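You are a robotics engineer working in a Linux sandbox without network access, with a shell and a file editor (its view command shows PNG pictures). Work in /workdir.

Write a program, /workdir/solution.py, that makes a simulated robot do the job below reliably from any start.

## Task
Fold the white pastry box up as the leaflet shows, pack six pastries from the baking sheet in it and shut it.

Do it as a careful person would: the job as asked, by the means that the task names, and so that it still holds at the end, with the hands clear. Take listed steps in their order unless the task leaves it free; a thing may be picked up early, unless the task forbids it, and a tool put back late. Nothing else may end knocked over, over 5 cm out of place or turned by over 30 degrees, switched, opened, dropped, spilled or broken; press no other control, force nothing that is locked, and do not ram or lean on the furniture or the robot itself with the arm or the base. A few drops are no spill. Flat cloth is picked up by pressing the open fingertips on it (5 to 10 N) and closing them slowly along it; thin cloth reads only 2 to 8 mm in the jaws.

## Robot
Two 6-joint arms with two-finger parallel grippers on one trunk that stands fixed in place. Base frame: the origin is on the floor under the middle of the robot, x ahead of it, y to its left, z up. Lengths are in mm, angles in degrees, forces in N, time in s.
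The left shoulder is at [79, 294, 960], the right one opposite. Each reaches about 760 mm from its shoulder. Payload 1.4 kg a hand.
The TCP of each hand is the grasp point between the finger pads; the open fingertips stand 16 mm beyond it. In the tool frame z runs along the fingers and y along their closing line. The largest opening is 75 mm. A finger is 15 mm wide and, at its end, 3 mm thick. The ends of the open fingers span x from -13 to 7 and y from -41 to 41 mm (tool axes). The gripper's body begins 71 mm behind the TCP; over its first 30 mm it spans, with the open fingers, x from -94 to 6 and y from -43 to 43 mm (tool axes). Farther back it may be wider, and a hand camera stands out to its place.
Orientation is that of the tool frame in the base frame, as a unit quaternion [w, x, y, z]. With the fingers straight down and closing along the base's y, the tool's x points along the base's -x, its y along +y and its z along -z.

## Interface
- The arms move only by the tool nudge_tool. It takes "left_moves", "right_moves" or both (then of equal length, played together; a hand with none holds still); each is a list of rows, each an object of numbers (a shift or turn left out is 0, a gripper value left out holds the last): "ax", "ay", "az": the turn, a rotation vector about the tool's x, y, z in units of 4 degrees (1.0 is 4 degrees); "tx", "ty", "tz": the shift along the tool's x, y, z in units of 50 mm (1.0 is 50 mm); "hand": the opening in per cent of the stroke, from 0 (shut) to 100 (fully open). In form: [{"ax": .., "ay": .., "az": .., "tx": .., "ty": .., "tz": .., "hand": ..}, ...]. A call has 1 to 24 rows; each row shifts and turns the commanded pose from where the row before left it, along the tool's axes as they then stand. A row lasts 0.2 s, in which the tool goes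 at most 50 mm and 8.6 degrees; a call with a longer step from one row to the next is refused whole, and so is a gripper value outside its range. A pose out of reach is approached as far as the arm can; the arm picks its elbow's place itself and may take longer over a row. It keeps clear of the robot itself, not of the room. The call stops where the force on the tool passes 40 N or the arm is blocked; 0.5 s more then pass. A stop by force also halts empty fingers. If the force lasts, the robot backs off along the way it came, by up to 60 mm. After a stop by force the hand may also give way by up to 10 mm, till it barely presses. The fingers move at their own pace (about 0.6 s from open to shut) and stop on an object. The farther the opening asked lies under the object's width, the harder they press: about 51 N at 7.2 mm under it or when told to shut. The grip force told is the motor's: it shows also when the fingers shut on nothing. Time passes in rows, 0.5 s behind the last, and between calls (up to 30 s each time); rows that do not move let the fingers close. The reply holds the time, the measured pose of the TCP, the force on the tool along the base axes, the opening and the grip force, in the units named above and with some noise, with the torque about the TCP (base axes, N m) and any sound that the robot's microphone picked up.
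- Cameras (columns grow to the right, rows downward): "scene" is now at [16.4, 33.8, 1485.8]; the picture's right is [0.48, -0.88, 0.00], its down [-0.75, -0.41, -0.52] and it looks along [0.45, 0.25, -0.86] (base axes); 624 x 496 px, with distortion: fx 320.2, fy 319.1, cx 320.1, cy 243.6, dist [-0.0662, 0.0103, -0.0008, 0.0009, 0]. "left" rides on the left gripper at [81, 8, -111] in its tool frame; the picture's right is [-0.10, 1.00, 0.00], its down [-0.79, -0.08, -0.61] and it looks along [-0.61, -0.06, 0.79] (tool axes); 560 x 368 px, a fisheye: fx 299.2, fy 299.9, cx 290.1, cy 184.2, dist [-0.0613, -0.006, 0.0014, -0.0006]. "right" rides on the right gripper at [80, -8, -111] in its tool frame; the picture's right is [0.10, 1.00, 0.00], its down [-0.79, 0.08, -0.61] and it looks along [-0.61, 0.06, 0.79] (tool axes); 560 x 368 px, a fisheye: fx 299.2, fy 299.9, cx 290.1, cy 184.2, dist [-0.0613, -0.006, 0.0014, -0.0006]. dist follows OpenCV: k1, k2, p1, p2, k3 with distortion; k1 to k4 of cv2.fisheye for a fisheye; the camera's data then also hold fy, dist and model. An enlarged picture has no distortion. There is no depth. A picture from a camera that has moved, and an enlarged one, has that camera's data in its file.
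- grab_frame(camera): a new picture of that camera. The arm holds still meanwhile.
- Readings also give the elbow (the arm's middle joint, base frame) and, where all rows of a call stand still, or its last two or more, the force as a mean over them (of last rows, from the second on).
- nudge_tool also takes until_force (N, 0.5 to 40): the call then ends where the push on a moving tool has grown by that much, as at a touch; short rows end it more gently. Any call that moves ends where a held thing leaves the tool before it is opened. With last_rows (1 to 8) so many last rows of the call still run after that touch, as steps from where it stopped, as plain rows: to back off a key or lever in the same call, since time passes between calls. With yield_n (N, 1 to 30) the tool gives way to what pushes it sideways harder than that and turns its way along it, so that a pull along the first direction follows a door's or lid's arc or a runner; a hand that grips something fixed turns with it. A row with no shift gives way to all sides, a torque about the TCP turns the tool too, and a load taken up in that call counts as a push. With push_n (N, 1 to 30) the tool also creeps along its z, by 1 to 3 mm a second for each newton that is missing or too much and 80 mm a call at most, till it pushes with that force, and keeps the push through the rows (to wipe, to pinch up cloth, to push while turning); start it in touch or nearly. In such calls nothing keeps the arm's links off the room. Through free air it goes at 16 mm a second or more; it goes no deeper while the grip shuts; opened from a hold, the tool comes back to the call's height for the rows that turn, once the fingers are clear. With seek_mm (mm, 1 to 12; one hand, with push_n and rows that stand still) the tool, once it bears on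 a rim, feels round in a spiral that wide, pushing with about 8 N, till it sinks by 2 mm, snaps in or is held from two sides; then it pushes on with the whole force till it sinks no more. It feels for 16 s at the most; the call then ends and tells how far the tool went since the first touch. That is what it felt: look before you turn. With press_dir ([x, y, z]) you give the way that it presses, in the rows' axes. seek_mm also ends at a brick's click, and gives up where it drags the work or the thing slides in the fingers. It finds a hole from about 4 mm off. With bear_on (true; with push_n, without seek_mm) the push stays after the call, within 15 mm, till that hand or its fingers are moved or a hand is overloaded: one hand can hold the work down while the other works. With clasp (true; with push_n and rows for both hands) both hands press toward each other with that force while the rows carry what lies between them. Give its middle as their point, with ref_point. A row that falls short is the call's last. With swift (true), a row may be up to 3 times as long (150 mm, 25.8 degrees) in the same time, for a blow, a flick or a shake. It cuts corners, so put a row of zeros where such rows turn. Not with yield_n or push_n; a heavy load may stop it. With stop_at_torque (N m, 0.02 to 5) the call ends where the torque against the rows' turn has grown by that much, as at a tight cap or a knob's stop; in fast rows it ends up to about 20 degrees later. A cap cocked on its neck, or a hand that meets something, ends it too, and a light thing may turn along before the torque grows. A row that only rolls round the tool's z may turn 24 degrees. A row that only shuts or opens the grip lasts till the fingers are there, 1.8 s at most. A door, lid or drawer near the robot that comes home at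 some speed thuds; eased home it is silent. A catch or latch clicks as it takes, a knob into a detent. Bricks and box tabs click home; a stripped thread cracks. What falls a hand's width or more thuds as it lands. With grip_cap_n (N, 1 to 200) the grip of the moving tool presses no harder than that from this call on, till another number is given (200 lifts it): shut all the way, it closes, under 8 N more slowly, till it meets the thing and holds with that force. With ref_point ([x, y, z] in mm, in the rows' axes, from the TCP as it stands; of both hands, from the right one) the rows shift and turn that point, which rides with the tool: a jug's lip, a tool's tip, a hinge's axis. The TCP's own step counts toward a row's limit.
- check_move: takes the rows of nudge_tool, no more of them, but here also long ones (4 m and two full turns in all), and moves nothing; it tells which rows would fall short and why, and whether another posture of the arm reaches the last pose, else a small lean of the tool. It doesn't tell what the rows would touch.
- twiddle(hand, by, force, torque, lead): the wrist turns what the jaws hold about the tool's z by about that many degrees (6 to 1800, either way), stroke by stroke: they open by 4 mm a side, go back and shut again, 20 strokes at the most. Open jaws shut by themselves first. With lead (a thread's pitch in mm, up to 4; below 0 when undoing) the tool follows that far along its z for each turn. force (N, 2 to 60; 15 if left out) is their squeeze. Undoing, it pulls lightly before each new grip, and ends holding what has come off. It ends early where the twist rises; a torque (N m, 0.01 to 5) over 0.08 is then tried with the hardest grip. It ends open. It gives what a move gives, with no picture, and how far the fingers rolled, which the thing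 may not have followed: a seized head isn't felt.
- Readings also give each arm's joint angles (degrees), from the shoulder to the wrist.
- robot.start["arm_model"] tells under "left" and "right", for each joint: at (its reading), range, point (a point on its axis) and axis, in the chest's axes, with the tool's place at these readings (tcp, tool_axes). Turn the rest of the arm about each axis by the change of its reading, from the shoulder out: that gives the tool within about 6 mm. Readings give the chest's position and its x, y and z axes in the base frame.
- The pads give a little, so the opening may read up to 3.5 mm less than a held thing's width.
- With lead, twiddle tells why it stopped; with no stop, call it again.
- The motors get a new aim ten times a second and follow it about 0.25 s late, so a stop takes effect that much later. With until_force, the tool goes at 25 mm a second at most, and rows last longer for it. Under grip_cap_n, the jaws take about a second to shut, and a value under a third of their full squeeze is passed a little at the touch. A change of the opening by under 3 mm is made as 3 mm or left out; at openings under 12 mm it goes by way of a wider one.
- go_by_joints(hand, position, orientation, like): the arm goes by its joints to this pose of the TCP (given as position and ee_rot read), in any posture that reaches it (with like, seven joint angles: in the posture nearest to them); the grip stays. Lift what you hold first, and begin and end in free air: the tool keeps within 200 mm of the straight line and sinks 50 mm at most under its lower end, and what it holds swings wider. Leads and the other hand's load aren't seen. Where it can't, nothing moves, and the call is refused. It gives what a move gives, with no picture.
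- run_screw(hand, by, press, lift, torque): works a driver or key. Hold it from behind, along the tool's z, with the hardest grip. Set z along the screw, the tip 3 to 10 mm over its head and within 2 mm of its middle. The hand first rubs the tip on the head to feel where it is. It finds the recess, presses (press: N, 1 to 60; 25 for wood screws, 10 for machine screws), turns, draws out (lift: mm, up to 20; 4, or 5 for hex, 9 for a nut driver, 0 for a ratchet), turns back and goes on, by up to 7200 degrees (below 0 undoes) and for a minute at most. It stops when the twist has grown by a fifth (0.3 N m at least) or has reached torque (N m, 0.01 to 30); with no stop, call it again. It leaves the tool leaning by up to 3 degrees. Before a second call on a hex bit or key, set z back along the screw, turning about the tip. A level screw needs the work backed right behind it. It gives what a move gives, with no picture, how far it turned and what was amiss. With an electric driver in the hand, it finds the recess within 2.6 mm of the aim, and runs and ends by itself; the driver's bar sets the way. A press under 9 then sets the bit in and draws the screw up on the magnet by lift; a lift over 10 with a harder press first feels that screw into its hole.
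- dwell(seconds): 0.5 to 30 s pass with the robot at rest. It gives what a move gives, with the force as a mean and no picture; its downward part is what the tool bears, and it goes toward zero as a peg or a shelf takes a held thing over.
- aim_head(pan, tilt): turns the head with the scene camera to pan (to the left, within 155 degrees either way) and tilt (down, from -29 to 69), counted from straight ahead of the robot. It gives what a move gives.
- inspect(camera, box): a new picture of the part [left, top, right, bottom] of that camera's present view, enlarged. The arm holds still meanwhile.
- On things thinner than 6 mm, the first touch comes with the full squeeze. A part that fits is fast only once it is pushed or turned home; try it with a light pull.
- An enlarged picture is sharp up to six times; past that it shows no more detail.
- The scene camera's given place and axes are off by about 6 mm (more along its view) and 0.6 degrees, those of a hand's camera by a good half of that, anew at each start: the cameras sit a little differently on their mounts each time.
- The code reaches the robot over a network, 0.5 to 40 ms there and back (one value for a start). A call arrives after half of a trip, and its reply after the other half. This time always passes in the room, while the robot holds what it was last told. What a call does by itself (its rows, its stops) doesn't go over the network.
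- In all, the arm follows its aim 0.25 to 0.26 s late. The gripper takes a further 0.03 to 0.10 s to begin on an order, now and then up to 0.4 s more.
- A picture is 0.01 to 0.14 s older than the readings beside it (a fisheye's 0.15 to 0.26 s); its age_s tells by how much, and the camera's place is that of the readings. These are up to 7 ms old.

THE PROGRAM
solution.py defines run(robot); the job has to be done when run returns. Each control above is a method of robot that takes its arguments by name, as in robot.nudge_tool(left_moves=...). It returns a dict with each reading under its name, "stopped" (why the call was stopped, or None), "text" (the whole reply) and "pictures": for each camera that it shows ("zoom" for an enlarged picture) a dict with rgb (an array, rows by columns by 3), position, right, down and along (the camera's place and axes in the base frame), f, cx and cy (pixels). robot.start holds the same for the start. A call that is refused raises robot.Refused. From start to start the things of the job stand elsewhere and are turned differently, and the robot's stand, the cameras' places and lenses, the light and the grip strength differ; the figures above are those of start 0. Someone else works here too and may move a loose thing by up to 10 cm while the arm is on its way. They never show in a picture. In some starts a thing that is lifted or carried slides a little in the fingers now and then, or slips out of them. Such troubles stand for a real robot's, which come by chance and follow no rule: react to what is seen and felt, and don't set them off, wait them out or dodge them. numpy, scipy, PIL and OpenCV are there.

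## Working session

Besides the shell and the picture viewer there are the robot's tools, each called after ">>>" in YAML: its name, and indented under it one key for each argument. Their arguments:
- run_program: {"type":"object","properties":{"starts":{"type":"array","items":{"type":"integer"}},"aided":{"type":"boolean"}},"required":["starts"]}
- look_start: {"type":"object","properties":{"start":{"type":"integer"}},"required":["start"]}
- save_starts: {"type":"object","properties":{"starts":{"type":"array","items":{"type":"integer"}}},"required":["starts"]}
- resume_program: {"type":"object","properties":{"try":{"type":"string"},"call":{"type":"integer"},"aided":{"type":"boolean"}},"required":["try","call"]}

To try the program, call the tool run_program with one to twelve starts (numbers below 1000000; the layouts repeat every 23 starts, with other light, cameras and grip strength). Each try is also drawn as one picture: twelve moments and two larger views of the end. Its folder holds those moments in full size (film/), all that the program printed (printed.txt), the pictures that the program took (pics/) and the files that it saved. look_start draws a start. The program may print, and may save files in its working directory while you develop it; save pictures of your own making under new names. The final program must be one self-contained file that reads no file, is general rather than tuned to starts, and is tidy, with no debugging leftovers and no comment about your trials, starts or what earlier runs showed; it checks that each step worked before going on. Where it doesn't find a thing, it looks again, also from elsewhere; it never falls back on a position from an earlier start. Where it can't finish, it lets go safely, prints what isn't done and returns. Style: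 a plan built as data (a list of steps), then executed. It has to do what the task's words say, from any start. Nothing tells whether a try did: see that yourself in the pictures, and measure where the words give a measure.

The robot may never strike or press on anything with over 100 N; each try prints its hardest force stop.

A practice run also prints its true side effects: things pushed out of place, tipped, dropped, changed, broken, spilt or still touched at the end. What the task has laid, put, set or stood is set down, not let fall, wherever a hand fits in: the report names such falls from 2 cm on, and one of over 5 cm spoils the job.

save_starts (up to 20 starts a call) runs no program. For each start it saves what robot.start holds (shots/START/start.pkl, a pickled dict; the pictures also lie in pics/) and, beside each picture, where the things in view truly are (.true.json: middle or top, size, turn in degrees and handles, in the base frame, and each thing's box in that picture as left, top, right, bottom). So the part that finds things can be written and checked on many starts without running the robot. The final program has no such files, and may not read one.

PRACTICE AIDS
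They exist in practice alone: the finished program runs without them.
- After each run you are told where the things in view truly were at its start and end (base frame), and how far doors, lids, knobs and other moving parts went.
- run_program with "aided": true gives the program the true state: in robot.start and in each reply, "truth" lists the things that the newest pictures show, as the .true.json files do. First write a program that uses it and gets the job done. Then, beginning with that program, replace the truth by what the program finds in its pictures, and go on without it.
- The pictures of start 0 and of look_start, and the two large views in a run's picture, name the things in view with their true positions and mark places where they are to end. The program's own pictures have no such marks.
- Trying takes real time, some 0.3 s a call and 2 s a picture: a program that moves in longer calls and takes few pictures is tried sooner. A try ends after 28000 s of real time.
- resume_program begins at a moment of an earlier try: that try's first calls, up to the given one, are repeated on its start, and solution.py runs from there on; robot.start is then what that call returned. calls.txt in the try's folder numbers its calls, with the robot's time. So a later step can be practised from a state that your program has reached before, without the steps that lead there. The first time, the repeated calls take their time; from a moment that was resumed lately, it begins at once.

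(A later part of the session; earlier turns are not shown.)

View /tmp/a.png

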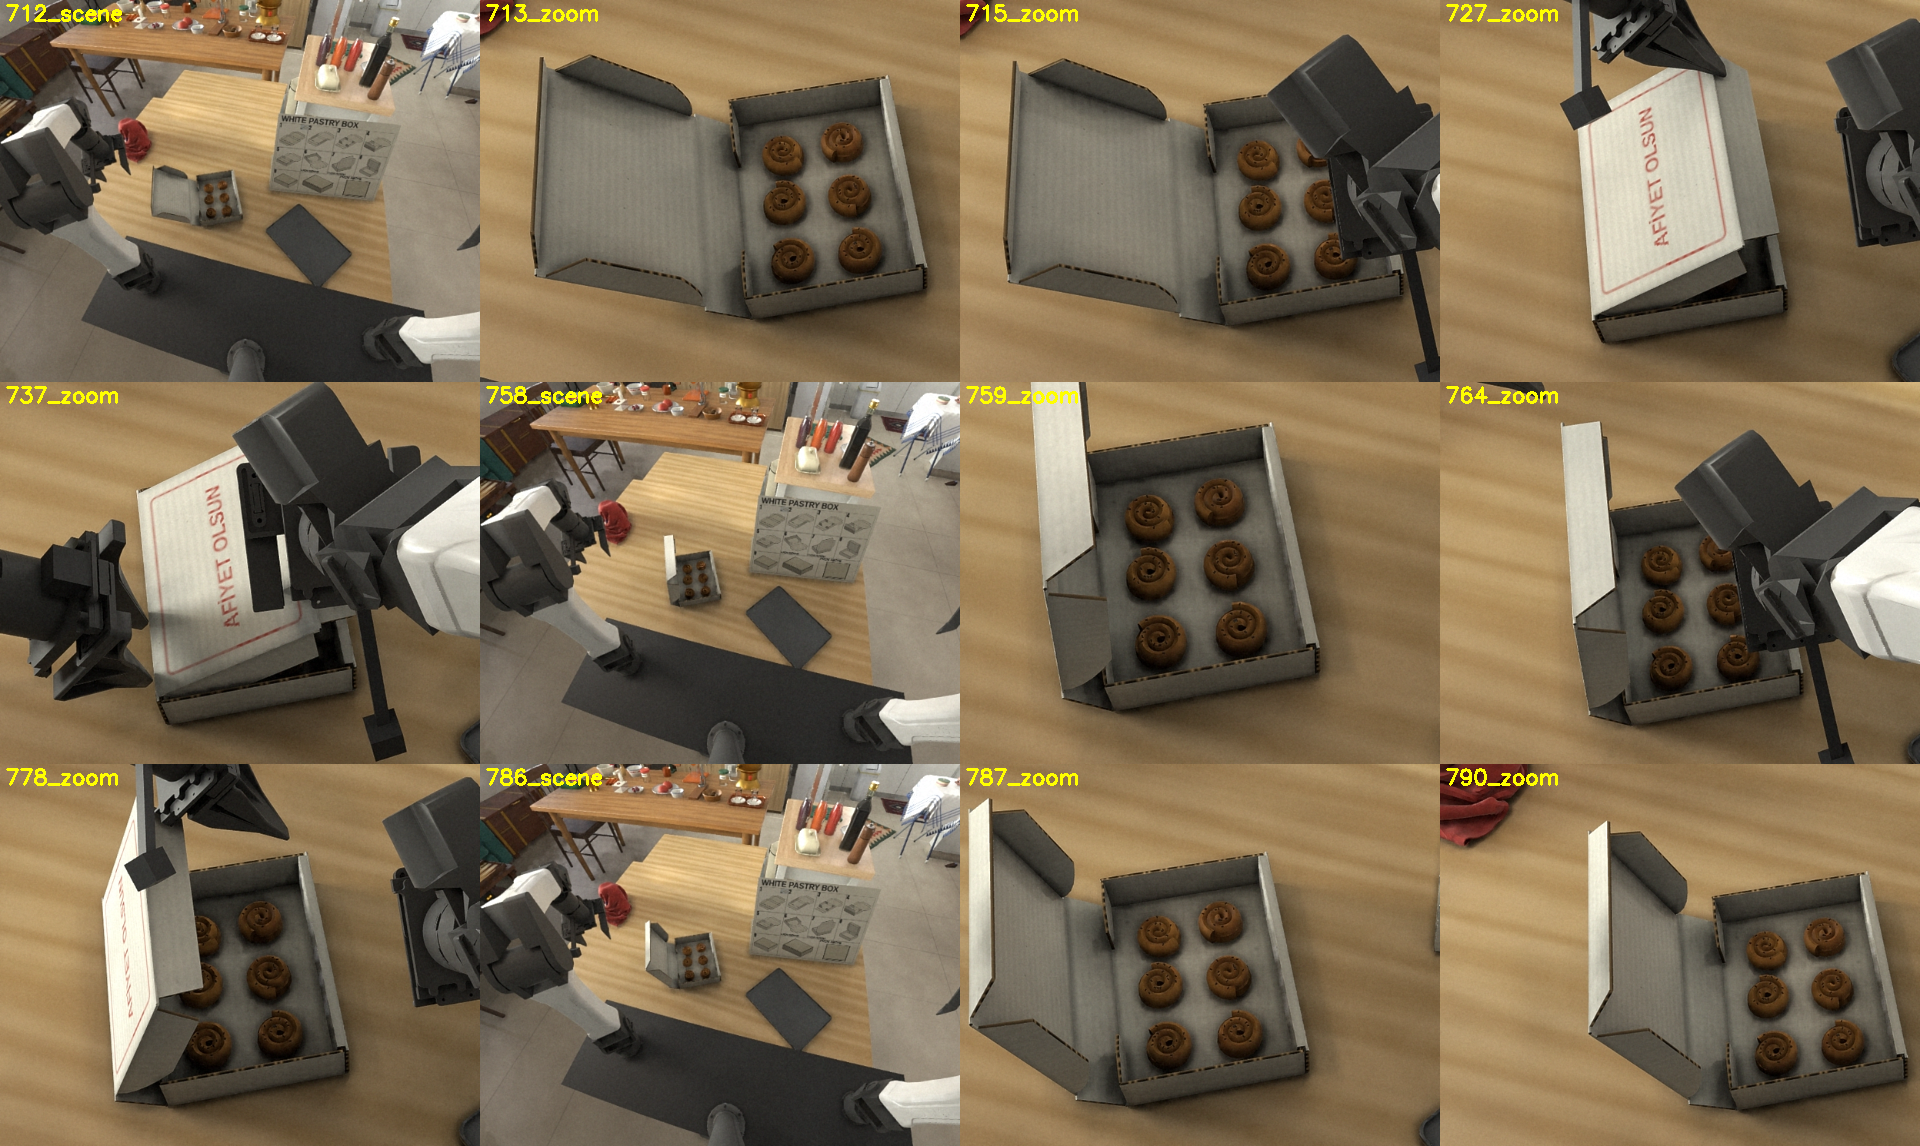

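```bash
cd /workdir; cat src/d_see.py; cat src/c_box.py
```

```text
# ---------------------------------------------------------------- cameras

@dataclass
class View:
    """A picture with its camera's place and axes (columns: right, down, along)."""
    lens: dict
    place: np.ndarray
    axes: np.ndarray
    hidden: np.ndarray = None       # pixels where the robot itself may show

    @classmethod
    def of(cls, picture):
        axes = np.column_stack([picture["right"], picture["down"], picture["along"]])
        return cls(picture, np.array(picture["position"], float), Rotation.from_matrix(axes).as_matrix())

    @property
    def rgb(self):
        return self.lens["rgb"]

    def moved(self, change):
        return replace(self, place=self.place + change[:3], axes=turn(change[3:]) @ self.axes)

    def onto(self, points, height):
        """Where the rays through the points meet the level at that height."""
        rays = points - self.place
        return self.place + rays * (height - self.place[2]) / rays[..., 2:]

    def pixels(self, points):
        lens, local = self.lens, (np.asarray(points, float) - self.place) @ self.axes
        depth = np.maximum(local[..., 2], 1.0)
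        x, y = local[..., 0] / depth, local[..., 1] / depth
        if lens.get("model") == "fisheye":
            radius = np.maximum(np.hypot(local[..., 0], local[..., 1]), 1e-9)
            angle = np.minimum(np.arctan2(radius, local[..., 2]), 1.6)
            scale = angle * (1 + sum(k * angle ** (2 * i + 2) for i, k in enumerate(lens["dist"]))) / radius
            x, y = local[..., 0] * scale, local[..., 1] * scale
        elif lens.get("model") == "radial":
            k1, k2, p1, p2, k3 = lens["dist"]
            square = x * x + y * y
            gain = 1 + k1 * square + k2 * square ** 2 + k3 * square ** 3
            x, y = (x * gain + 2 * p1 * x * y + p2 * (square + 2 * x * x),
                    y * gain + 2 * p2 * x * y + p1 * (square + 2 * y * y))
        return np.stack([lens["f"] * x + lens["cx"], lens.get("fy", lens["f"]) * y + lens["cy"]], -1)


def sample(image, pixels, outside=None):
    columns, rows = np.ascontiguousarray(np.moveaxis(pixels, -1, 0), np.float32)
    if outside is None:
        return cv2.remap(image, columns, rows, cv2.INTER_LINEAR, borderMode=cv2.BORDER_REPLICATE)
    return cv2.remap(image, columns, rows, cv2.INTER_NEAREST, borderValue=outside)


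def hand_parts(gap):
    """Corners of convex pieces that enclose the gripper, in the tool frame."""
    finger = [(6, 0, 16), (-5, 0, 16), (6, 2.5, 16), (-5, 2.5, 16), (6, 0, -12), (6, 6, -12), (-28, 6, -12), (-28, 0, -12)]
    root = finger[4:] + [(6, 25, -55), (6, 0, -65), (-65, 25, -52), (-90, 25, -65), (-90, 0, -65), (6, 25, -65)]
    parts = [(np.array(part, float) + vec(0, gap / 2, 0)) * vec(1, side, 1) for side in (1, -1) for part in (finger, root)]
    return parts + [np.array([(x, y, z) for x in (-94, 8) for y in (-45, 45) for z in (-64, -100)], float)]


def arm_parts(arm):
    """Corners of convex pieces that enclose the whole arm, in the base frame."""
    tcp, axes, joints, _ = arm.chain(arm.true_angles())
    ball = unit(np.array([corner for corner in product((-1, 0, 1), repeat=3) if np.abs(corner).sum() % 2], float))
    links = [np.vstack([joints[i] + radius * ball, joints[i + 1] + radius * ball]) for i, radius in enumerate((75, 80, 85, 65, 60))]
    mount = np.vstack([arm.camera[0] + 32 * ball, vec(-20, 0, -160) + 14 * ball])
    return links + [part @ axes.T + tcp for part in hand_parts(arm.gap) + [BULK[BULK[:, 0] < 10], mount]]


def filled(corners):
    first, second = np.triu_indices(len(corners), 1)
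    return np.vstack([corners] + [corners[first] * t + corners[second] * (1 - t) for t in (0.25, 0.5, 0.75)])


def paint(view, parts, grow):
    mask = np.zeros(view.rgb.shape[:2], np.uint8)
    for corners in parts:
        pixels = np.clip(view.pixels(filled(corners)), -4000, 4000)
        cv2.fillConvexPoly(mask, cv2.convexHull(pixels.round().astype(np.int32)), 1)
    return cv2.dilate(mask, np.ones((2 * grow + 1, 2 * grow + 1), np.uint8))


def colours(view):
    """Maps that shadows hardly change: tint (blue against red) and lack of green; and the brightness."""
    red, green, blue = np.moveaxis(np.log(cv2.GaussianBlur(view.rgb.astype(np.float32), (0, 0), 0.7) + 8), -1, 0)
    return blue - red, 0.62 * red + 0.38 * blue - green, blue


# ---------------------------------------------------------------- the table, seen from above

CELL = 4.0
GROUND = np.stack([*np.meshgrid(np.arange(100, 950, CELL), np.arange(-620, 860, CELL), indexing="ij")], -1)
GROUND = np.dstack([GROUND, np.full(GROUND.shape[:2], TABLE)])
UNDER_PLATE = 192.0                 # the robot's plate hides the table up to here
LOW, SOFT, TALL = 26, 120, 250      # heights of the baking sheet with its pastries, of cloth, and of anything else


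def lookup(grid, points):
    cells = ((points[..., :2] - GROUND[0, 0, :2]) / CELL).round().astype(int)
    return grid[np.clip(cells[..., 0], 0, grid.shape[0] - 1), np.clip(cells[..., 1], 0, grid.shape[1] - 1)]


def distance_to(mask):
    return CELL * np.minimum(cv2.distanceTransform((~mask).astype(np.uint8), cv2.DIST_L2, 5), 999)


def opened(mask, radius):
    return distance_to(distance_to(~mask) > radius) <= radius


def patches(mask):
    count, labels = cv2.connectedComponents(mask.astype(np.uint8))
    return [labels == label for label in range(1, count)]


def from_above(view):
    """The colour maps over the table's plane, and where the picture shows it."""
    pixels = view.pixels(GROUND)
    return [sample(image, pixels) for image in colours(view)], (sample(view.hidden, pixels, 1) == 0) & (GROUND[..., 0] > UNDER_PLATE)


def silhouette(view, box):
    """The part of the table that the box hides from the camera."""
    mask = np.zeros(GROUND.shape[:2], np.uint8)
    for name, panel in PANELS.items():
        cells = (view.onto(box.on(name, lifted(panel.outline, CARD / 2)), TABLE) - GROUND[0, 0])[:, 1::-1] / CELL
        cv2.fillPoly(mask, [(cells * 8).round().astype(np.int32)], 1, shift=3)
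    return mask > 0


class Room:
    """The table top and what else stands on it."""

    def __init__(self, view):
        (tint, red, light), seen = from_above(view)
        ahead = seen & (np.abs(GROUND[..., :2] - (540, 200)) < (220, 330)).all(-1)
        self.tint = np.percentile(tint[ahead], 28)
        wood = seen & (np.abs(tint - self.tint) < 0.17)
        self.red, self.light = np.median(red[wood & ahead]), np.median(light[wood & ahead])
        wood = opened(wood & (light > self.light - 0.35), 24)
        top = np.any([patch for patch in patches(wood) if (patch & ahead).any()], axis=0)
        if not top.any():
            raise Failed("the table is not to be seen")
        corners = cv2.boxPoints(cv2.minAreaRect(np.argwhere(top)[:, ::-1].astype(np.int32)))
        self.inside = distance_to(cv2.fillConvexPoly(np.zeros(top.shape, np.uint8), corners.round().astype(np.int32), 1) == 0)
        self.things = np.zeros(top.shape)
        self.chart()

    def chart(self):
        self.free = distance_to(self.things > 0) - distance_to(self.things == 0)
        self.height = TABLE + np.max([height * (distance_to(self.things >= height) < spare)
                                      for height, spare in ((LOW, 10), (SOFT, 22), (TALL, 22))], axis=0)

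    def update(self, view, box):
        """Note the things that the picture shows beside the box."""
        (tint, red, light), seen = from_above(view)
        seen &= distance_to(silhouette(view, box)) > 9
        cloth = opened(seen & (red > self.red + 0.15), 8)
        other = seen & (self.inside > 14) & (np.abs(tint - self.tint) > 0.2) & (distance_to(cloth) > 12)
        things = SOFT * cloth
        for patch in patches(opened(~opened(~other, 6), 8)):
            if self.inside[patch].max() > 45:
                bright = (patch & (light > self.light)).sum() * CELL ** 2 > 6000
                things[patch] = TALL if bright else LOW
        self.things = np.where(seen, things, self.things)
        self.chart()

    def bare(self, points):
        """Which points of the table's plane are bare wood."""
        return (lookup(self.inside, points) > 5) & (lookup(self.free, points) > 5) & (points[..., 0] > UNDER_PLATE)

    def spare(self, points):
        """How far the points are above the things on the table."""
        return (points[:, 2] - lookup(self.height, points)).min()

    def leeway(self, box, poses):
        """How far the box would stay from the other things and from falling off the table at each pose (x, y, yaw)."""
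        rim = box.local(np.vstack([box.on(name, lifted(edge_samples(panel.outline, 14)[0], 0)) for name, panel in PANELS.items()]))
        poses = np.asarray(poses, float)
        spots = (rim[:, 0] + 1j * rim[:, 1]) * np.exp(1j * np.radians(poses[:, 2:])) + poses[:, :1] + 1j * poses[:, 1:2]
        return np.minimum(lookup(self.free, np.dstack([spots.real, spots.imag])).min(1), lookup(self.inside, poses) - 45)

    def route(self, box, goal):
        """Poses in short steps that lead the box to the goal, by a detour where that keeps it off the other things."""
        def leg(first, last):
            count = 1 + int(first.apart(last) / 30)
            return [first.toward(last, share) for share in np.arange(1, count + 1) / count]

        def cost(poses):
            leeway = self.leeway(box, [(pose.x, pose.y, pose.yaw) for pose in poses])
            return sum(a.apart(b) for a, b in zip([box] + poses, poses)) + 12 * np.maximum(16 - leeway, 0).sum()

        half = box.toward(goal, 0.5).yaw
        detours = [replace(box, x=x, y=y, yaw=yaw) for x, y, yaw in
                   product((370, 420, 470), range(150, 451, 60), (box.yaw, half, goal.yaw, half + 180))]
        return min([leg(box, goal)] + [leg(box, via) + leg(via, goal) for via in detours], key=cost)

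    def search(self, view, box, turns, radius):
        """The poses within that radius of the box at which its silhouette fits the picture best."""
        (tint, _, light), seen = from_above(view)
        telling = seen & (self.inside > 0) & (self.things < TALL) & (tint > self.tint - 0.15)
        card = np.where((tint > self.tint + 0.2) & (light > self.light - 0.45), 1, -1) * telling
        near = np.linalg.norm(GROUND[..., :2] - (box.x, box.y), axis=-1) < radius
        centre = np.array(card.shape) // 2
        found = []
        for angle in turns:
            model = Box(*GROUND[(*centre,)][:2], box.yaw + angle, box.folds)
            mask = silhouette(view.moved(vec(model.x - box.x, model.y - box.y, 0, 0, 0, 0)), model)
            ring = ~mask & (distance_to(mask) < 18)
            fit = cv2.filter2D(card.astype(np.float32), -1, mask / mask.sum() - ring / ring.sum(), borderType=cv2.BORDER_CONSTANT)
            cell = np.unravel_index(np.argmax(np.where(near, fit, -9)), fit.shape)
            found.append((fit[cell], Box(*GROUND[cell][:2], wrap(model.yaw), box.folds)))
        poses = []
        for _, pose in sorted(found, key=lambda item: -item[0]):
            if all(pose.apart(other) > 35 for other in poses):
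                poses.append(pose)
        return poses


# ---------------------------------------------------------------- fitting the box's edges to a picture

def card_map(view):
    """An image in which the white card is high, and the table and the card's brown cut faces are low."""
    tint, _, light = colours(view)
    return tint + 0.3 * light


class Edges:
    """The edges of the box at which a camera sees white card give way to the table or to a cut face."""

    def __init__(self, view, box, room, names):
        axes, shifts = box.placements()
        eyes = np.einsum("pji,pj->pi", axes, view.place - shifts)

        def nearest_card(points, skip):
            """The share of the way to each point at which its ray meets the first panel."""
            rays = np.einsum("pji,nj->npi", axes, points - view.place)
            share = (CARD / 2 - eyes[:, 2]) / (rays[..., 2] + 1e-9)
            hits = np.dstack([eyes[:, :2] + share[..., None] * rays[..., :2], np.ones(share.shape)])
            met = (np.einsum("npi,pki->npk", hits, BOUNDS).max(-1) < 0) & (np.arange(len(axes)) != skip)
            return np.where(met, share, np.inf).min(1)

        chosen = np.isin(EDGE_PANEL, [NAMES.index(name) for name in names if not (name in FRONT_EARS and box.rolled())])
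        panel, normal, cut = EDGE_PANEL[chosen], EDGE_NORMAL[chosen], EDGE_CUT[chosen]
        face = np.sign(eyes[panel, 2:] - CARD / 2) * Z
        local = EDGE_POINT[chosen] + (Z + face) * CARD / 2
        sight = unit(eyes[panel] - local)
        width = CARD * np.maximum((sight * normal).sum(1), 0)
        brown = cut & (width > 1.1)
        side = unit(cross(cross(Z, normal), sight))
        side *= np.sign((side * (normal - face * brown[:, None])).sum(1, keepdims=True))
        local = np.where(cut[:, None], local, EDGE_POINT[chosen] + (Z + side / 2) * CARD / 2)
        self.panel, self.local = panel, local
        points, beyond = self.place(axes, shifts), self.place(axes, shifts, side * (width[:, None] + 3))
        distance = np.linalg.norm(points - view.place, axis=1)
        visible = (nearest_card(points, panel[:, None]) - 1) * distance > -0.7
        backed = np.isfinite(nearest_card(beyond, -1))
        framed = ~backed & room.bare(view.onto(beyond, TABLE)) & (np.abs(sight[:, 2]) > 0.08)
        near, far = visible & (brown | framed), visible & brown & backed
        self.panel = np.r_[panel[near], panel[far]]
        self.local = np.vstack([local[near], (local - face * CARD)[far]])
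        tangent = cross(Z, np.vstack([normal[near], normal[far]]))
        self.pixels = view.pixels(self.place(axes, shifts))
        along = view.pixels(self.place(axes, shifts, tangent)) - self.pixels
        outward = view.pixels(self.place(axes, shifts, np.vstack([side[near], -side[far]]))) - self.pixels
        across = unit(np.stack([-along[:, 1], along[:, 0]], -1) + 1e-9)
        self.across = across * np.sign((outward * across).sum(1, keepdims=True))
        keep = sample(view.hidden, np.vstack([self.pixels, vec(0, 0)])[None], 1)[0, :-1] == 0
        self.panel, self.local, self.pixels, self.across = (part[keep] for part in (self.panel, self.local, self.pixels, self.across))

    def place(self, axes, shifts, offset=0.0):
        return np.einsum("nij,nj->ni", axes[self.panel], self.local + offset) + shifts[self.panel]

    def evidence(self, image):
        """Positive for each point that lies on a step of the image, negative for each that does not."""
        if not len(self.panel):
            return np.zeros(0)
        inner, outer = sample(image, np.stack([self.pixels - 1.5 * self.across, self.pixels + 1.5 * self.across]))
        return np.clip((inner - outer) / 0.25, 0, 1) - 0.35

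    def steps(self, image, hidden, reach):
        """How far along its normal each point's step lies, and whether there is one."""
        offsets = np.arange(-reach - 1, reach + 1.01, 0.5)
        line = self.pixels[:, None] + offsets[None, :, None] * self.across[:, None]
        beside = np.stack([-self.across[:, 1], self.across[:, 0]], -1)[:, None]
        profile = sum(sample(image, line + k * beside) for k in (-1.5, 0, 1.5)) / 3
        drop = np.minimum(profile[:, :-4] - profile[:, 4:], 0.6) * (sample(hidden, line, 1)[:, 2:-2] == 0)
        offsets, index = offsets[2:-2], np.arange(len(line))
        best = np.clip(np.argmax(drop * np.exp(-0.5 * (offsets / reach) ** 2), 1), 1, len(offsets) - 2)
        before, peak, after = drop[index, best - 1], drop[index, best], drop[index, best + 1]
        fraction = np.clip((before - after) / (2 * np.minimum(before - 2 * peak + after, -1e-6)), -1, 1)
        return offsets[best] + 0.5 * fraction, peak > 0.09


@dataclass
class Fit:
    view: View
    box: Box
    information: np.ndarray
    matched: int
    expected: int

    def good(self, least=60, share=0.65):
        return self.matched >= max(least, share * self.expected)

    def merit(self):
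        return self.matched - 0.5 * self.expected


def fit_edges(room, place, spread, reaches, names=NAMES):
    """Fit values with that spread about 0, where place(values) gives the view and the box that they stand for."""
    values, prior = np.zeros(len(spread)), np.asarray(spread, float) ** -2
    image = card_map(place(values)[0])
    for reach in reaches:
        view, box = place(values)
        edges = Edges(view, box, room, names)
        if len(edges.panel) < 10:
            return Fit(view, box, np.diag(prior), 0, 0)

        def outward(trial):
            seen, shape = place(trial)
            return ((seen.pixels(edges.place(*shape.placements())) - edges.pixels) * edges.across).sum(1)

        offsets, found = edges.steps(image, view.hidden, reach)
        slopes = np.stack([outward(values + 0.01 * e) / 0.01 for e in np.eye(len(values))], 1)[found]
        offsets, change = offsets[found], np.zeros(len(values))
        for scale in reach / vec(2, 4, 6, 8):
            weights = (1 + ((offsets - slopes @ change) / max(scale, 0.6)) ** 2) ** -1.5 / max(scale, 0.7) ** 2 / 3
            information = slopes.T @ (slopes * weights[:, None]) + np.diag(prior)
            change = np.linalg.solve(information, slopes.T @ (weights * offsets) - values * prior)
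        values = values + change
    return Fit(*place(values), information, int((np.abs(offsets - slopes @ change) < 1.3).sum()), len(found))


def fit_view(room, view, box, spread):
    """Where the camera must be for the box to show as it does."""
    return fit_edges(room, lambda values: (view.moved(values), box), spread, (28, 20, 14, 9, 5, 3, 2, 2))


def fit_box(room, view, box, loose, reaches, names=NAMES):
    """The pose of the box, and the folds that `loose` gives a spread for."""
    def place(values):
        return view, box.moved(values).folded({name: box.fold(name) + change for name, change in zip(loose, values[3:])})
    return fit_edges(room, place, [12, 12, 4, *loose.values()], reaches, names)


def scan_pose(room, view, box, names):
    """The pose near the box's at which the edges of these panels fit the picture best."""
    image, steps = cv2.GaussianBlur(card_map(view), (0, 0), 1.2), np.arange(-45, 46, 2.5)
    shifts, found = np.array(list(product(steps, steps, [0]))), [(0, box)]
    for angle in range(-12, 13, 2):
        pose = box.moved((0, 0, angle))
        edges = Edges(view, pose, room, names)
        if len(edges.panel) > 20:
            pixels = view.pixels(edges.place(*pose.placements()) + shifts[:, None])
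            inner, outer = (sample(image, pixels + side * edges.across) for side in (-2.5, 2.5))
            fit = np.clip((inner - outer) / 0.2, 0, 1).mean(1)
            found.append((fit.max(), pose.moved(shifts[fit.argmax()])))
    return max(found, key=lambda item: item[0])[1]


def scan_fold(room, view, box, name, low, high):
    """The angle between those at which the panel's edges fit the picture best; in doubt, the one expected."""
    image, names = card_map(view), family(name)
    crease = box.crease(name)
    length = max(np.linalg.norm(cross(box.on(member, FACES[member]) - crease.origin, crease.axis), axis=1).max() for member in names)
    angles = np.arange(max(low, -30 if "ear" in name else -3), high, 80 / length)
    scores = [Edges(view, box.folded({name: angle}), room, names).evidence(image).sum() for angle in angles]
    return angles[np.argmax(scores - 0.04 * np.abs(angles - box.fold(name)))]

# ---------------------------------------------------------------- the blank

CARD = 2.8
ROLLED = {"front wall": 89, "wall top": 80, "inner wall": 100}      # the folds with the tabs in their slots
FRONT_EARS = ("left front ear", "right front ear")


@dataclass
class Panel:
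    parent: str
    hinge: np.ndarray       # a point of the crease in the flat blank
    outward: np.ndarray     # from the crease into this panel
    outline: np.ndarray


def blank_panels():
    def mirrored(points):
        return [(-u, v) for u, v in points[::-1]]

    def add(name, parent, hinge, outward, outline):
        panels[name] = Panel(parent, vec(*hinge, CARD / 2), vec(*outward, 0), np.array(outline, float))

    def middle(name, parent, hinge, way, half):
        add(name, parent, (0, hinge), (0, way), half + mirrored(half))

    def pair(name, parent, hinge, outward, outline):
        add("right " + name, parent.format("right"), hinge, outward, outline)
        add("left " + name, parent.format("left"), (-hinge[0], hinge[1]), (-outward[0], outward[1]), mirrored(outline))

    panels = {}
    middle("base", None, 0, 0, [(101.5, -76.7), (101.5, 76.7)])
    pair("side", "base", (101.5, 0), (1, 0), [(101.5, -73.3), (144.6, -73.3), (144.6, 73.3), (101.5, 73.3)])
    pair("front ear", "{} side", (124, -73.3), (0, -1),
         [(105.3, -73.3), (105.3, -128.5), (133.5, -128.5), (143, -109), (143, -73.3)])
    pair("back ear", "{} side", (124, 73.3), (0, 1), [(105.3, 73.3), (143, 73.3), (143, 104), (133, 123.6), (105.3, 123.6)])
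    middle("front wall", "base", -76.7, -1, [(103, -119.7), (103, -76.7)])
    middle("wall top", "front wall", -119.7, -1, [(99.2, -126.6), (99.2, -119.7)])
    middle("inner wall", "wall top", -126.6, -1,
           [(38, -166.8), (40, -169.7), (71, -169.7), (73, -166.8), (96.3, -166.8), (99, -126.6)])
    middle("back wall", "base", 76.7, 1, [(101.7, 76.7), (101.7, 119.9)])
    middle("lid", "back wall", 119.9, 1, [(97.4, 119.9), (97.4, 263)])
    pair("lid wing", "lid", (97.3, 191), (1, 0),
         [(97.3, 126.3), (104, 129), (112, 135.5), (120, 144), (126.5, 153.5), (132.5, 164.5), (132.5, 243), (97.3, 256)])
    middle("lid flap", "lid", 263, 1, [(93, 263), (81, 298)])
    return panels


PANELS = blank_panels()
SLOTS = [np.array([(u - 18.5, -72.3), (u - 18.5, -67.4), (u + 18.5, -67.4), (u + 18.5, -72.3)]) for u in (-56.4, 56.4)]


def edge_samples(outline, step):
    """Points along a polygon's sides, with their normals to the right of the way round."""
    points, normals = [], []
    for a, b in zip(outline, np.roll(outline, -1, axis=0)):
        length = np.linalg.norm(b - a)
        count = max(1, int(length / step)) if length >= 6 else 0
        for share in (np.arange(count) + 0.5) / max(count, 1):
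            points.append(a + (b - a) * (1.5 + share * (length - 3)) / length)
            normals.append(vec(b[1] - a[1], a[0] - b[0]) / length)
    return np.reshape(points, (-1, 2)), np.reshape(normals, (-1, 2))


def within(outline, points):
    """Which of the points lie inside the polygon."""
    inside = np.zeros(points.shape[:-1], bool)
    x, y = points[..., 0], points[..., 1]
    for (ax, ay), (bx, by) in zip(outline, np.roll(outline, -1, axis=0)):
        if ay != by:
            inside ^= ((ay > y) != (by > y)) & (x < ax + (y - ay) * (bx - ax) / (by - ay))
    return inside


def lifted(points, height):
    return np.column_stack([points, np.full(len(points), height)])


def blank_edges(step=5.0):
    """Samples of the blank's cuts and creases: their panel's number, place, outward normal and whether the card is cut there."""
    parts = []
    for number, outline in [*enumerate(panel.outline for panel in PANELS.values()), *((0, slot) for slot in SLOTS)]:
        points, normals = edge_samples(outline, step)
        joined = np.array([within(panel.outline, points + normals) for panel in PANELS.values()])
        cut = ~joined.any(0) | any(outline is slot for slot in SLOTS)
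        once = cut | joined[:number].any(0)
        parts.append([part[once] for part in (np.full(len(points), number), lifted(points, 0.0), lifted(normals, 0.0), cut)])
    return [np.concatenate(column) for column in zip(*parts)]


def half_planes(outline, count=12):
    """The panel's convex hull as that many rows (a, b, c), with a u + b v + c <= 0 inside."""
    return np.resize(ConvexHull(outline).equations, (count, 3))


NAMES = list(PANELS)
EDGE_PANEL, EDGE_POINT, EDGE_NORMAL, EDGE_CUT = blank_edges()
BOUNDS = np.array([half_planes(panel.outline) for panel in PANELS.values()])


def family(name):
    """The panel and all that hang on it."""
    return [name] + [member for other, panel in PANELS.items() if panel.parent == name for member in family(other)]


def apart_from(names):
    """The panels that do not move with any of these."""
    return [name for name in NAMES if not any(name in family(other) for other in names)]


def face_points(name, step=7.0):
    outline = PANELS[name].outline
    grid = np.stack(np.meshgrid(*map(np.arange, outline.min(0) + 1, outline.max(0), (step, step))), -1).reshape(-1, 2)
    return lifted(np.vstack([grid[within(outline, grid)], edge_samples(outline, step)[0]]), CARD / 2)


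FACES = {name: face_points(name) for name in PANELS}


@dataclass
class Crease:
    """A crease in the base frame; a panel at 0 degrees lies `out` from it and at 90 degrees `up`."""
    origin: np.ndarray
    out: np.ndarray
    up: np.ndarray

    @property
    def axis(self):
        return cross(self.out, self.up)

    def way(self, angle):
        return np.cos(np.radians(angle)) * self.out + np.sin(np.radians(angle)) * self.up

    def point(self, angle, radius):
        return self.origin + radius * self.way(angle)

    def slid(self, along):
        return replace(self, origin=self.origin + along * self.axis)


@dataclass
class Box:
    """Where the box lies and how far each crease is folded."""
    x: float
    y: float
    yaw: float
    folds: dict = field(default_factory=dict)

    @property
    def axes(self):
        return turn(Z * self.yaw)

    def at(self, u, v=None, w=0.0):
        """A point of the box frame in the base frame."""
        local = u if v is None else vec(u, v, w)
        return local @ self.axes.T + vec(self.x, self.y, TABLE)

    def local(self, points):
        return (points - vec(self.x, self.y, TABLE)) @ self.axes

    def holds(self, point):
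        return within(PANELS["base"].outline, self.local(point))

    def toward(self, other, share):
        return replace(self, x=self.x + (other.x - self.x) * share, y=self.y + (other.y - self.y) * share,
                       yaw=self.yaw + wrap(other.yaw - self.yaw) * share)

    def moved(self, change):
        return replace(self, x=self.x + change[0], y=self.y + change[1], yaw=wrap(self.yaw + change[2]))

    def apart(self, other):
        """About how far the rim of the base moves from this pose to the other."""
        return np.hypot(other.x - self.x, other.y - self.y) + 2.5 * abs(wrap(other.yaw - self.yaw))

    def folded(self, changes):
        return replace(self, folds={**self.folds, **changes})

    def placement(self, name):
        """The turn and shift that take a panel from the flat blank to its place in the base frame."""
        panel = PANELS[name]
        if panel.parent is None:
            return self.axes, vec(self.x, self.y, TABLE)
        axes, shift = self.placement(panel.parent)
        if not self.fold(name):
            return axes, shift
        fold = turn(cross(panel.outward, Z) * self.fold(name))
        return axes @ fold, shift + axes @ (panel.hinge - fold @ panel.hinge)

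    def placements(self):
        return map(np.array, zip(*map(self.placement, PANELS)))

    def crease(self, name):
        panel = PANELS[name]
        axes, shift = self.placement(panel.parent)
        return Crease(axes @ panel.hinge + shift, axes @ panel.outward, axes @ Z)

    def fold(self, name):
        return self.folds.get(name, 0.0)

    def rolled(self):
        return sum(map(self.fold, ROLLED)) > 245

    def locked(self):
        """The folds that the rolled front wall keeps as they are."""
        return {**ROLLED, **dict.fromkeys(FRONT_EARS, 90)} if self.rolled() else {}

    def on(self, name, points):
        """Points of a panel, given in the flat blank, in the base frame."""
        axes, shift = self.placement(name)
        return np.asarray(points, float) @ axes.T + shift

    def cloud(self, *left_out):
        """Points all over the panels that stand off the table."""
        points = np.vstack([self.on(name, FACES[name]) for name in PANELS if name not in left_out])
        return points[points[:, 2] > TABLE + 12]
```

```bash
cd /workdir; cat dev/mk dev/mkr; cat dev/dev*.py 2>/dev/null | head -120; ls dev src
```

```text
#!/bin/bash
# mk 'python settings'  -> development build;  mk final -> clean build
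cd /workdir
if [ "$1" = final ]; then cat src/[a-z]_*.py | grep -v '  #D$' > solution.py
else (cat src/[a-z]_*.py dev/devlib.py; echo '# ---- launch'; echo "$1") > solution.py; fi
python3 -c "exec(compile(open('solution.py').read(),'solution.py','exec'))" && echo built
#!/bin/bash
# mkr RUN_START step 'settings' -> development build that resumes from a checkpoint
cd /workdir; d=runs/${1%_*}_start${1#*_}
dev/mk "G.help=False; G.most=1500; $3
_run=run
def run(robot): _run(robot,'/workdir/$d/ck_$2.pkl')"; grep "^== $2 " $d/log.txt

# ---- development helpers
import pickle, os, json, time, sys, types, traceback
DRY=os.getcwd().startswith('/tmp/dry')
np.set_printoptions(precision=1,suppress=True,linewidth=220)
_m=types.ModuleType('sol'); sys.modules['sol']=_m
for _k,_v in list(globals().items()):
    if isinstance(_v,type) and _k in 'Aim Arm Body Box Crease View Room Eyes Job Hands Grasp Fit HandShot'.split(): _v.__module__='sol'; setattr(_m,_k,_v)
G=types.SimpleNamespace(most=800,blind=None,tries=None,quiet=0,robot=None,gauge=None,help=False,stop=None,spy=True,t0=time.time(),job=None)
def r1(x): return round(float(x),1) if isinstance(x,(float,np.floating)) else x
def log(*a):
    if not G.quiet:
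        with open('log.txt','a') as f: f.write(' '.join(str(r1(x)) for x in a).replace('np.float64','').replace('np.int64','')+'\n')
short=lambda k:''.join(w[0] for w in k.split())
def records(d,name='looks.pkl'):
    with open(d+'/'+name,'rb') as f:
        while True:
            try: r=pickle.load(f)
            except EOFError: return
            r['lens']['rgb']=cv2.imdecode(r.pop('png'),1); yield r
class Counted:
    def __init__(s,robot,n=0): s._r=robot; s.n=n; s.start=robot.start; s.Refused=robot.Refused; s.truth={}; s.pastries=[]; s.note(robot.start); s.t=robot.start['time_s']
    def note(s,r):
        s.fresh={}
        for t in r.get('truth') or []:
            n=t['name']; n=n[17:] if n.startswith('white pastry box ') else n
            s.truth[n]=t; s.fresh[n]=t
        s.seen=[t for t in r.get('truth') or [] if t['name']=='pastry']
    def __getattr__(s,k):
        f=getattr(s._r,k)
        def g(**kw):
            s.n+=1
            if s.n>G.most: raise SystemError('too many calls')
            r=f(**kw); s.t=r.get('time_s',s.t)
            if r.get('pictures'): s.note(r)
            if k in('inspect','grab_frame') and 'heard' in r.get('text',''): log('SOUND in picture call'); G.job.body.clicks+=r['text'].count('click')
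            return r
        return g
def exact_box(things):
    t=things['white pastry box']; v=vec(t['centre'][0],t['centre'][1],t['yaw']); folds={k:h['now'] for k,h in things.items() if 'now' in h and k in PANELS}
    def res(p):
        b=Box(*p,folds); r=[*(p-v)]
        for k,h in G.robot.fresh.items():
            if k in PANELS and 'pivot' in h and PANELS[k].parent=='base': r+=list((np.array(h['pivot'])-b.crease(k).origin)[:2])
        return r
    return Box(*least_squares(res,v).x,folds)
def aided(): return not DRY and 'white pastry box' in G.robot.truth
def true_box():
    t=exact_box(G.robot.truth); cal,true=G.gauge; p=cal.at(true.local(vec(t.x,t.y,TABLE)))
    return Box(p[0],p[1],wrap(t.yaw+cal.yaw-true.yaw),t.folds)
def true_pastries(): return [G.gauge[0].at(G.gauge[1].local(np.array(t['centre']))) for t in G.robot.seen]
def keep(eyes,view,kind,**k):
    with open('looks.pkl','ab') as f:
        pickle.dump(dict(n=G.robot.n,kind=kind,lens={a:b for a,b in view.lens.items() if a!='rgb'},png=cv2.imencode('.png',view.rgb)[1],place=view.place,axes=view.axes,hidden=cv2.imencode('.png',view.hidden)[1],
            room=(cv2.imencode('.png',np.minimum(eyes.room.inside,255).astype(np.uint8))[1],cv2.imencode('.png',eyes.room.things.astype(np.uint8))[1],eyes.room.tint,eyes.room.red,eyes.room.light),
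            truth=true_box() if aided() and G.gauge else None,fresh=list(G.robot.fresh),pastries=true_pastries() if aided() and G.gauge else None,**k),f)
def unkeep(r):
    room=Room.__new__(Room); i,t,room.tint,room.red,room.light=r['room']; room.inside=cv2.imdecode(i,0).astype(float); room.things=cv2.imdecode(t,0).astype(float); room.chart()
    eyes=Eyes(None); eyes.room=room
    return eyes,View(r['lens'],r['place'],r['axes'],cv2.imdecode(r['hidden'],0))
def spy(job,names):
    if G.quiet or not G.spy or not aided(): return ''
    v=job.eyes.close_up(job.box); keep(job.eyes,v,'spy',prior=job.box); t=true_box(); f=G.robot.fresh
    return (f'box {vec(*job.box.local(t.at(0,0))[:2],wrap(t.yaw-job.box.yaw))} ' if 'bw' in names else '')+' '.join(f"{short(k)}{'' if k in f else '?'}={t.fold(k):.0f}" for k in PANELS if short(k) in names.split())+(f" tilt {f['white pastry box']['tilt']}" if f.get('white pastry box',{}).get('tilt') else '')
def _wrap(cls,name):
    def deco(f):
        old=getattr(cls,name); setattr(cls,"raw_"+name,old); setattr(cls,name,lambda s,*a,**k:f(old,s,*a,**k))
    return deco
@_wrap(Job,'rehearse')
def _(old,s,*a):
    G.quiet+=1
    try: return old(s,*a)
    finally: G.quiet-=1
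@_wrap(Eyes,'close_up')
def _(old,s,box): G.zoom=old(s,box); return G.zoom
@_wrap(Eyes,'calibrate')
def _(old,s,box):
    b=old(s,box)
    if aided(): G.gauge=(b,exact_box(G.robot.truth)); log('  gauge',vec(b.x-G.gauge[1].x,b.y-G.gauge[1].y,wrap(b.yaw-G.gauge[1].yaw)))
    log(f'[{G.robot.n} {G.robot.t:.0f}s] blank',vec(b.x,b.y,b.yaw)); return b
@_wrap(Eyes,'hand_shot')
def _(old,s,arm):
    shot=old(s,arm)
    if not DRY: keep(s,shot.view(arm.offset,arm.mount),'hand')
    return shot
@_wrap(Eyes,'find')
def _(old,s,last,box,doubts):
    try: b=old(s,last,box,doubts)
    except Failed:
        if not(G.help and aided()): keep(s,s.wide,'wide',prior=box); keep(s,G.zoom,'find',last=last,prior=box,doubts=doubts,got=None); log('  lost',s.quality); raise
        b=None
    keep(s,s.wide,'wide',prior=box); keep(s,G.zoom,'find',last=last,prior=box,doubts=doubts,got=b)
    line=f'[{G.robot.n} {G.robot.t:.0f}s] q{s.quality[0]}/{s.quality[1]}'
    if b: line+=f' {vec(b.x,b.y,b.yaw)} '+' '.join(f'{short(k)}={b.fold(k):.0f}' for k in NAMES if k in doubts or abs(b.fold(k)-box.fold(k))>3)
    if aided():
        t=true_box(); bad=b is None
        if b:
            e={k:b.fold(k)-t.fold(k) for k in G.robot.fresh if k in PANELS}; bad=b.apart(t)>8 or any(abs(v)>(12 if k in ROLLED else 6) for k,v in e.items())
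            line+=f' | err {vec(b.x-t.x,b.y-t.y,wrap(b.yaw-t.yaw))} '+' '.join(f'{short(k)}{v:+.0f}' for k,v in e.items() if abs(v)>2.5)
        if bad: line+=' WRONG '+' '.join(f'{short(k)}={v:.0f}' for k,v in t.folds.items() if abs(v)>2 and k in G.robot.fresh)
        if bad and G.help: b=replace(t,folds={**(b or box).folds,**{k:t.fold(k) for k in G.robot.fresh if k in PANELS and (abs(t.fold(k))>1 or (b or box).fold(k))}})
    log(line); return b
@_wrap(Eyes,'glance')
def _(old,s,box,doubts,*a):
    b=old(s,box,doubts,*a); keep(s,G.zoom,'glance',prior=box,doubts=doubts,got=b); t=true_box() if aided() else None
    if b is None or 'lid' in doubts: log('  glance',s.quality,b and vec(b.x-box.x,b.y-box.y,b.yaw-box.yaw,b.fold('back wall'),b.fold('lid')),'true',t and vec(t.x-box.x,t.y-box.y,wrap(t.yaw-box.yaw),t.fold('back wall'),t.fold('lid')))
    if G.help and t:
        if 'lid' in doubts: s.hand_shot(s.body.right)
        if 'lid' in doubts and 'lid' in G.robot.fresh: return t
        return (b or box) if t.apart(box)<9 else None
    return b
@_wrap(Eyes,'pastry_near')
def _(old,s,arm,place):
    p=old(s,arm,place); t=min(true_pastries(),key=lambda t:np.linalg.norm(t-p),default=None) if aided() else None
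    log('    hand sees',(p-place)[:2],'' if t is None else ('true',t-place)); return p
def checkpoint(job,number):
    b=job.body; r,rep,w=b.robot,b.reply,job.eyes.wide; b.robot=None; b.reply={'text':'','stopped':None}
    pickle.dump((job,G.gauge,r.n,r.truth),open(f'ck_{number}.pkl','wb')); b.robot,b.reply=r,rep
def run(robot,resume=None):
    G.robot=robot=Counted(robot); first=0; steps=plan()
dev:
calfit.pkl
devlib.py
e1.py
e2.py
e3.py
ed.py
f1.py
f10.py
f11.py
f12.py
f13.py
f14.py
f2.py
f3.py
f4.py
f5.py
f6.py
f7.py
f8.py
f9.py
fake.py
levstat.py
lg
lib0.py
lint.py
mk
mkr
mont.py
off.py
sp.py
sum
um.py
v1.py
v10.py
v11.py
v12.py
v13.py
v14.py
v15.py
v16.py
v17.py
v18.py
v19.py
v2.py
v20.py
v21.py
v22.py
v23.py
v24.py
v25.py
v26.py
v27.py
v28.py
v29.py
v3.py
v30.py
v31.py
v32.py
v33.py
v34.py
v35.py
v36.py
v4.py
v5.py
v6.py
v7.py
v8.py
v9.py
vis0.py
x1.py
x2.py
x3.py
x4.py
x5.py
x6.py
x7.py
xc.py
xr.py

src:
a_base.py
b_arm.py
c_box.py
d_see.py
e_eyes.py
f_hands.py
g_plan.py
```

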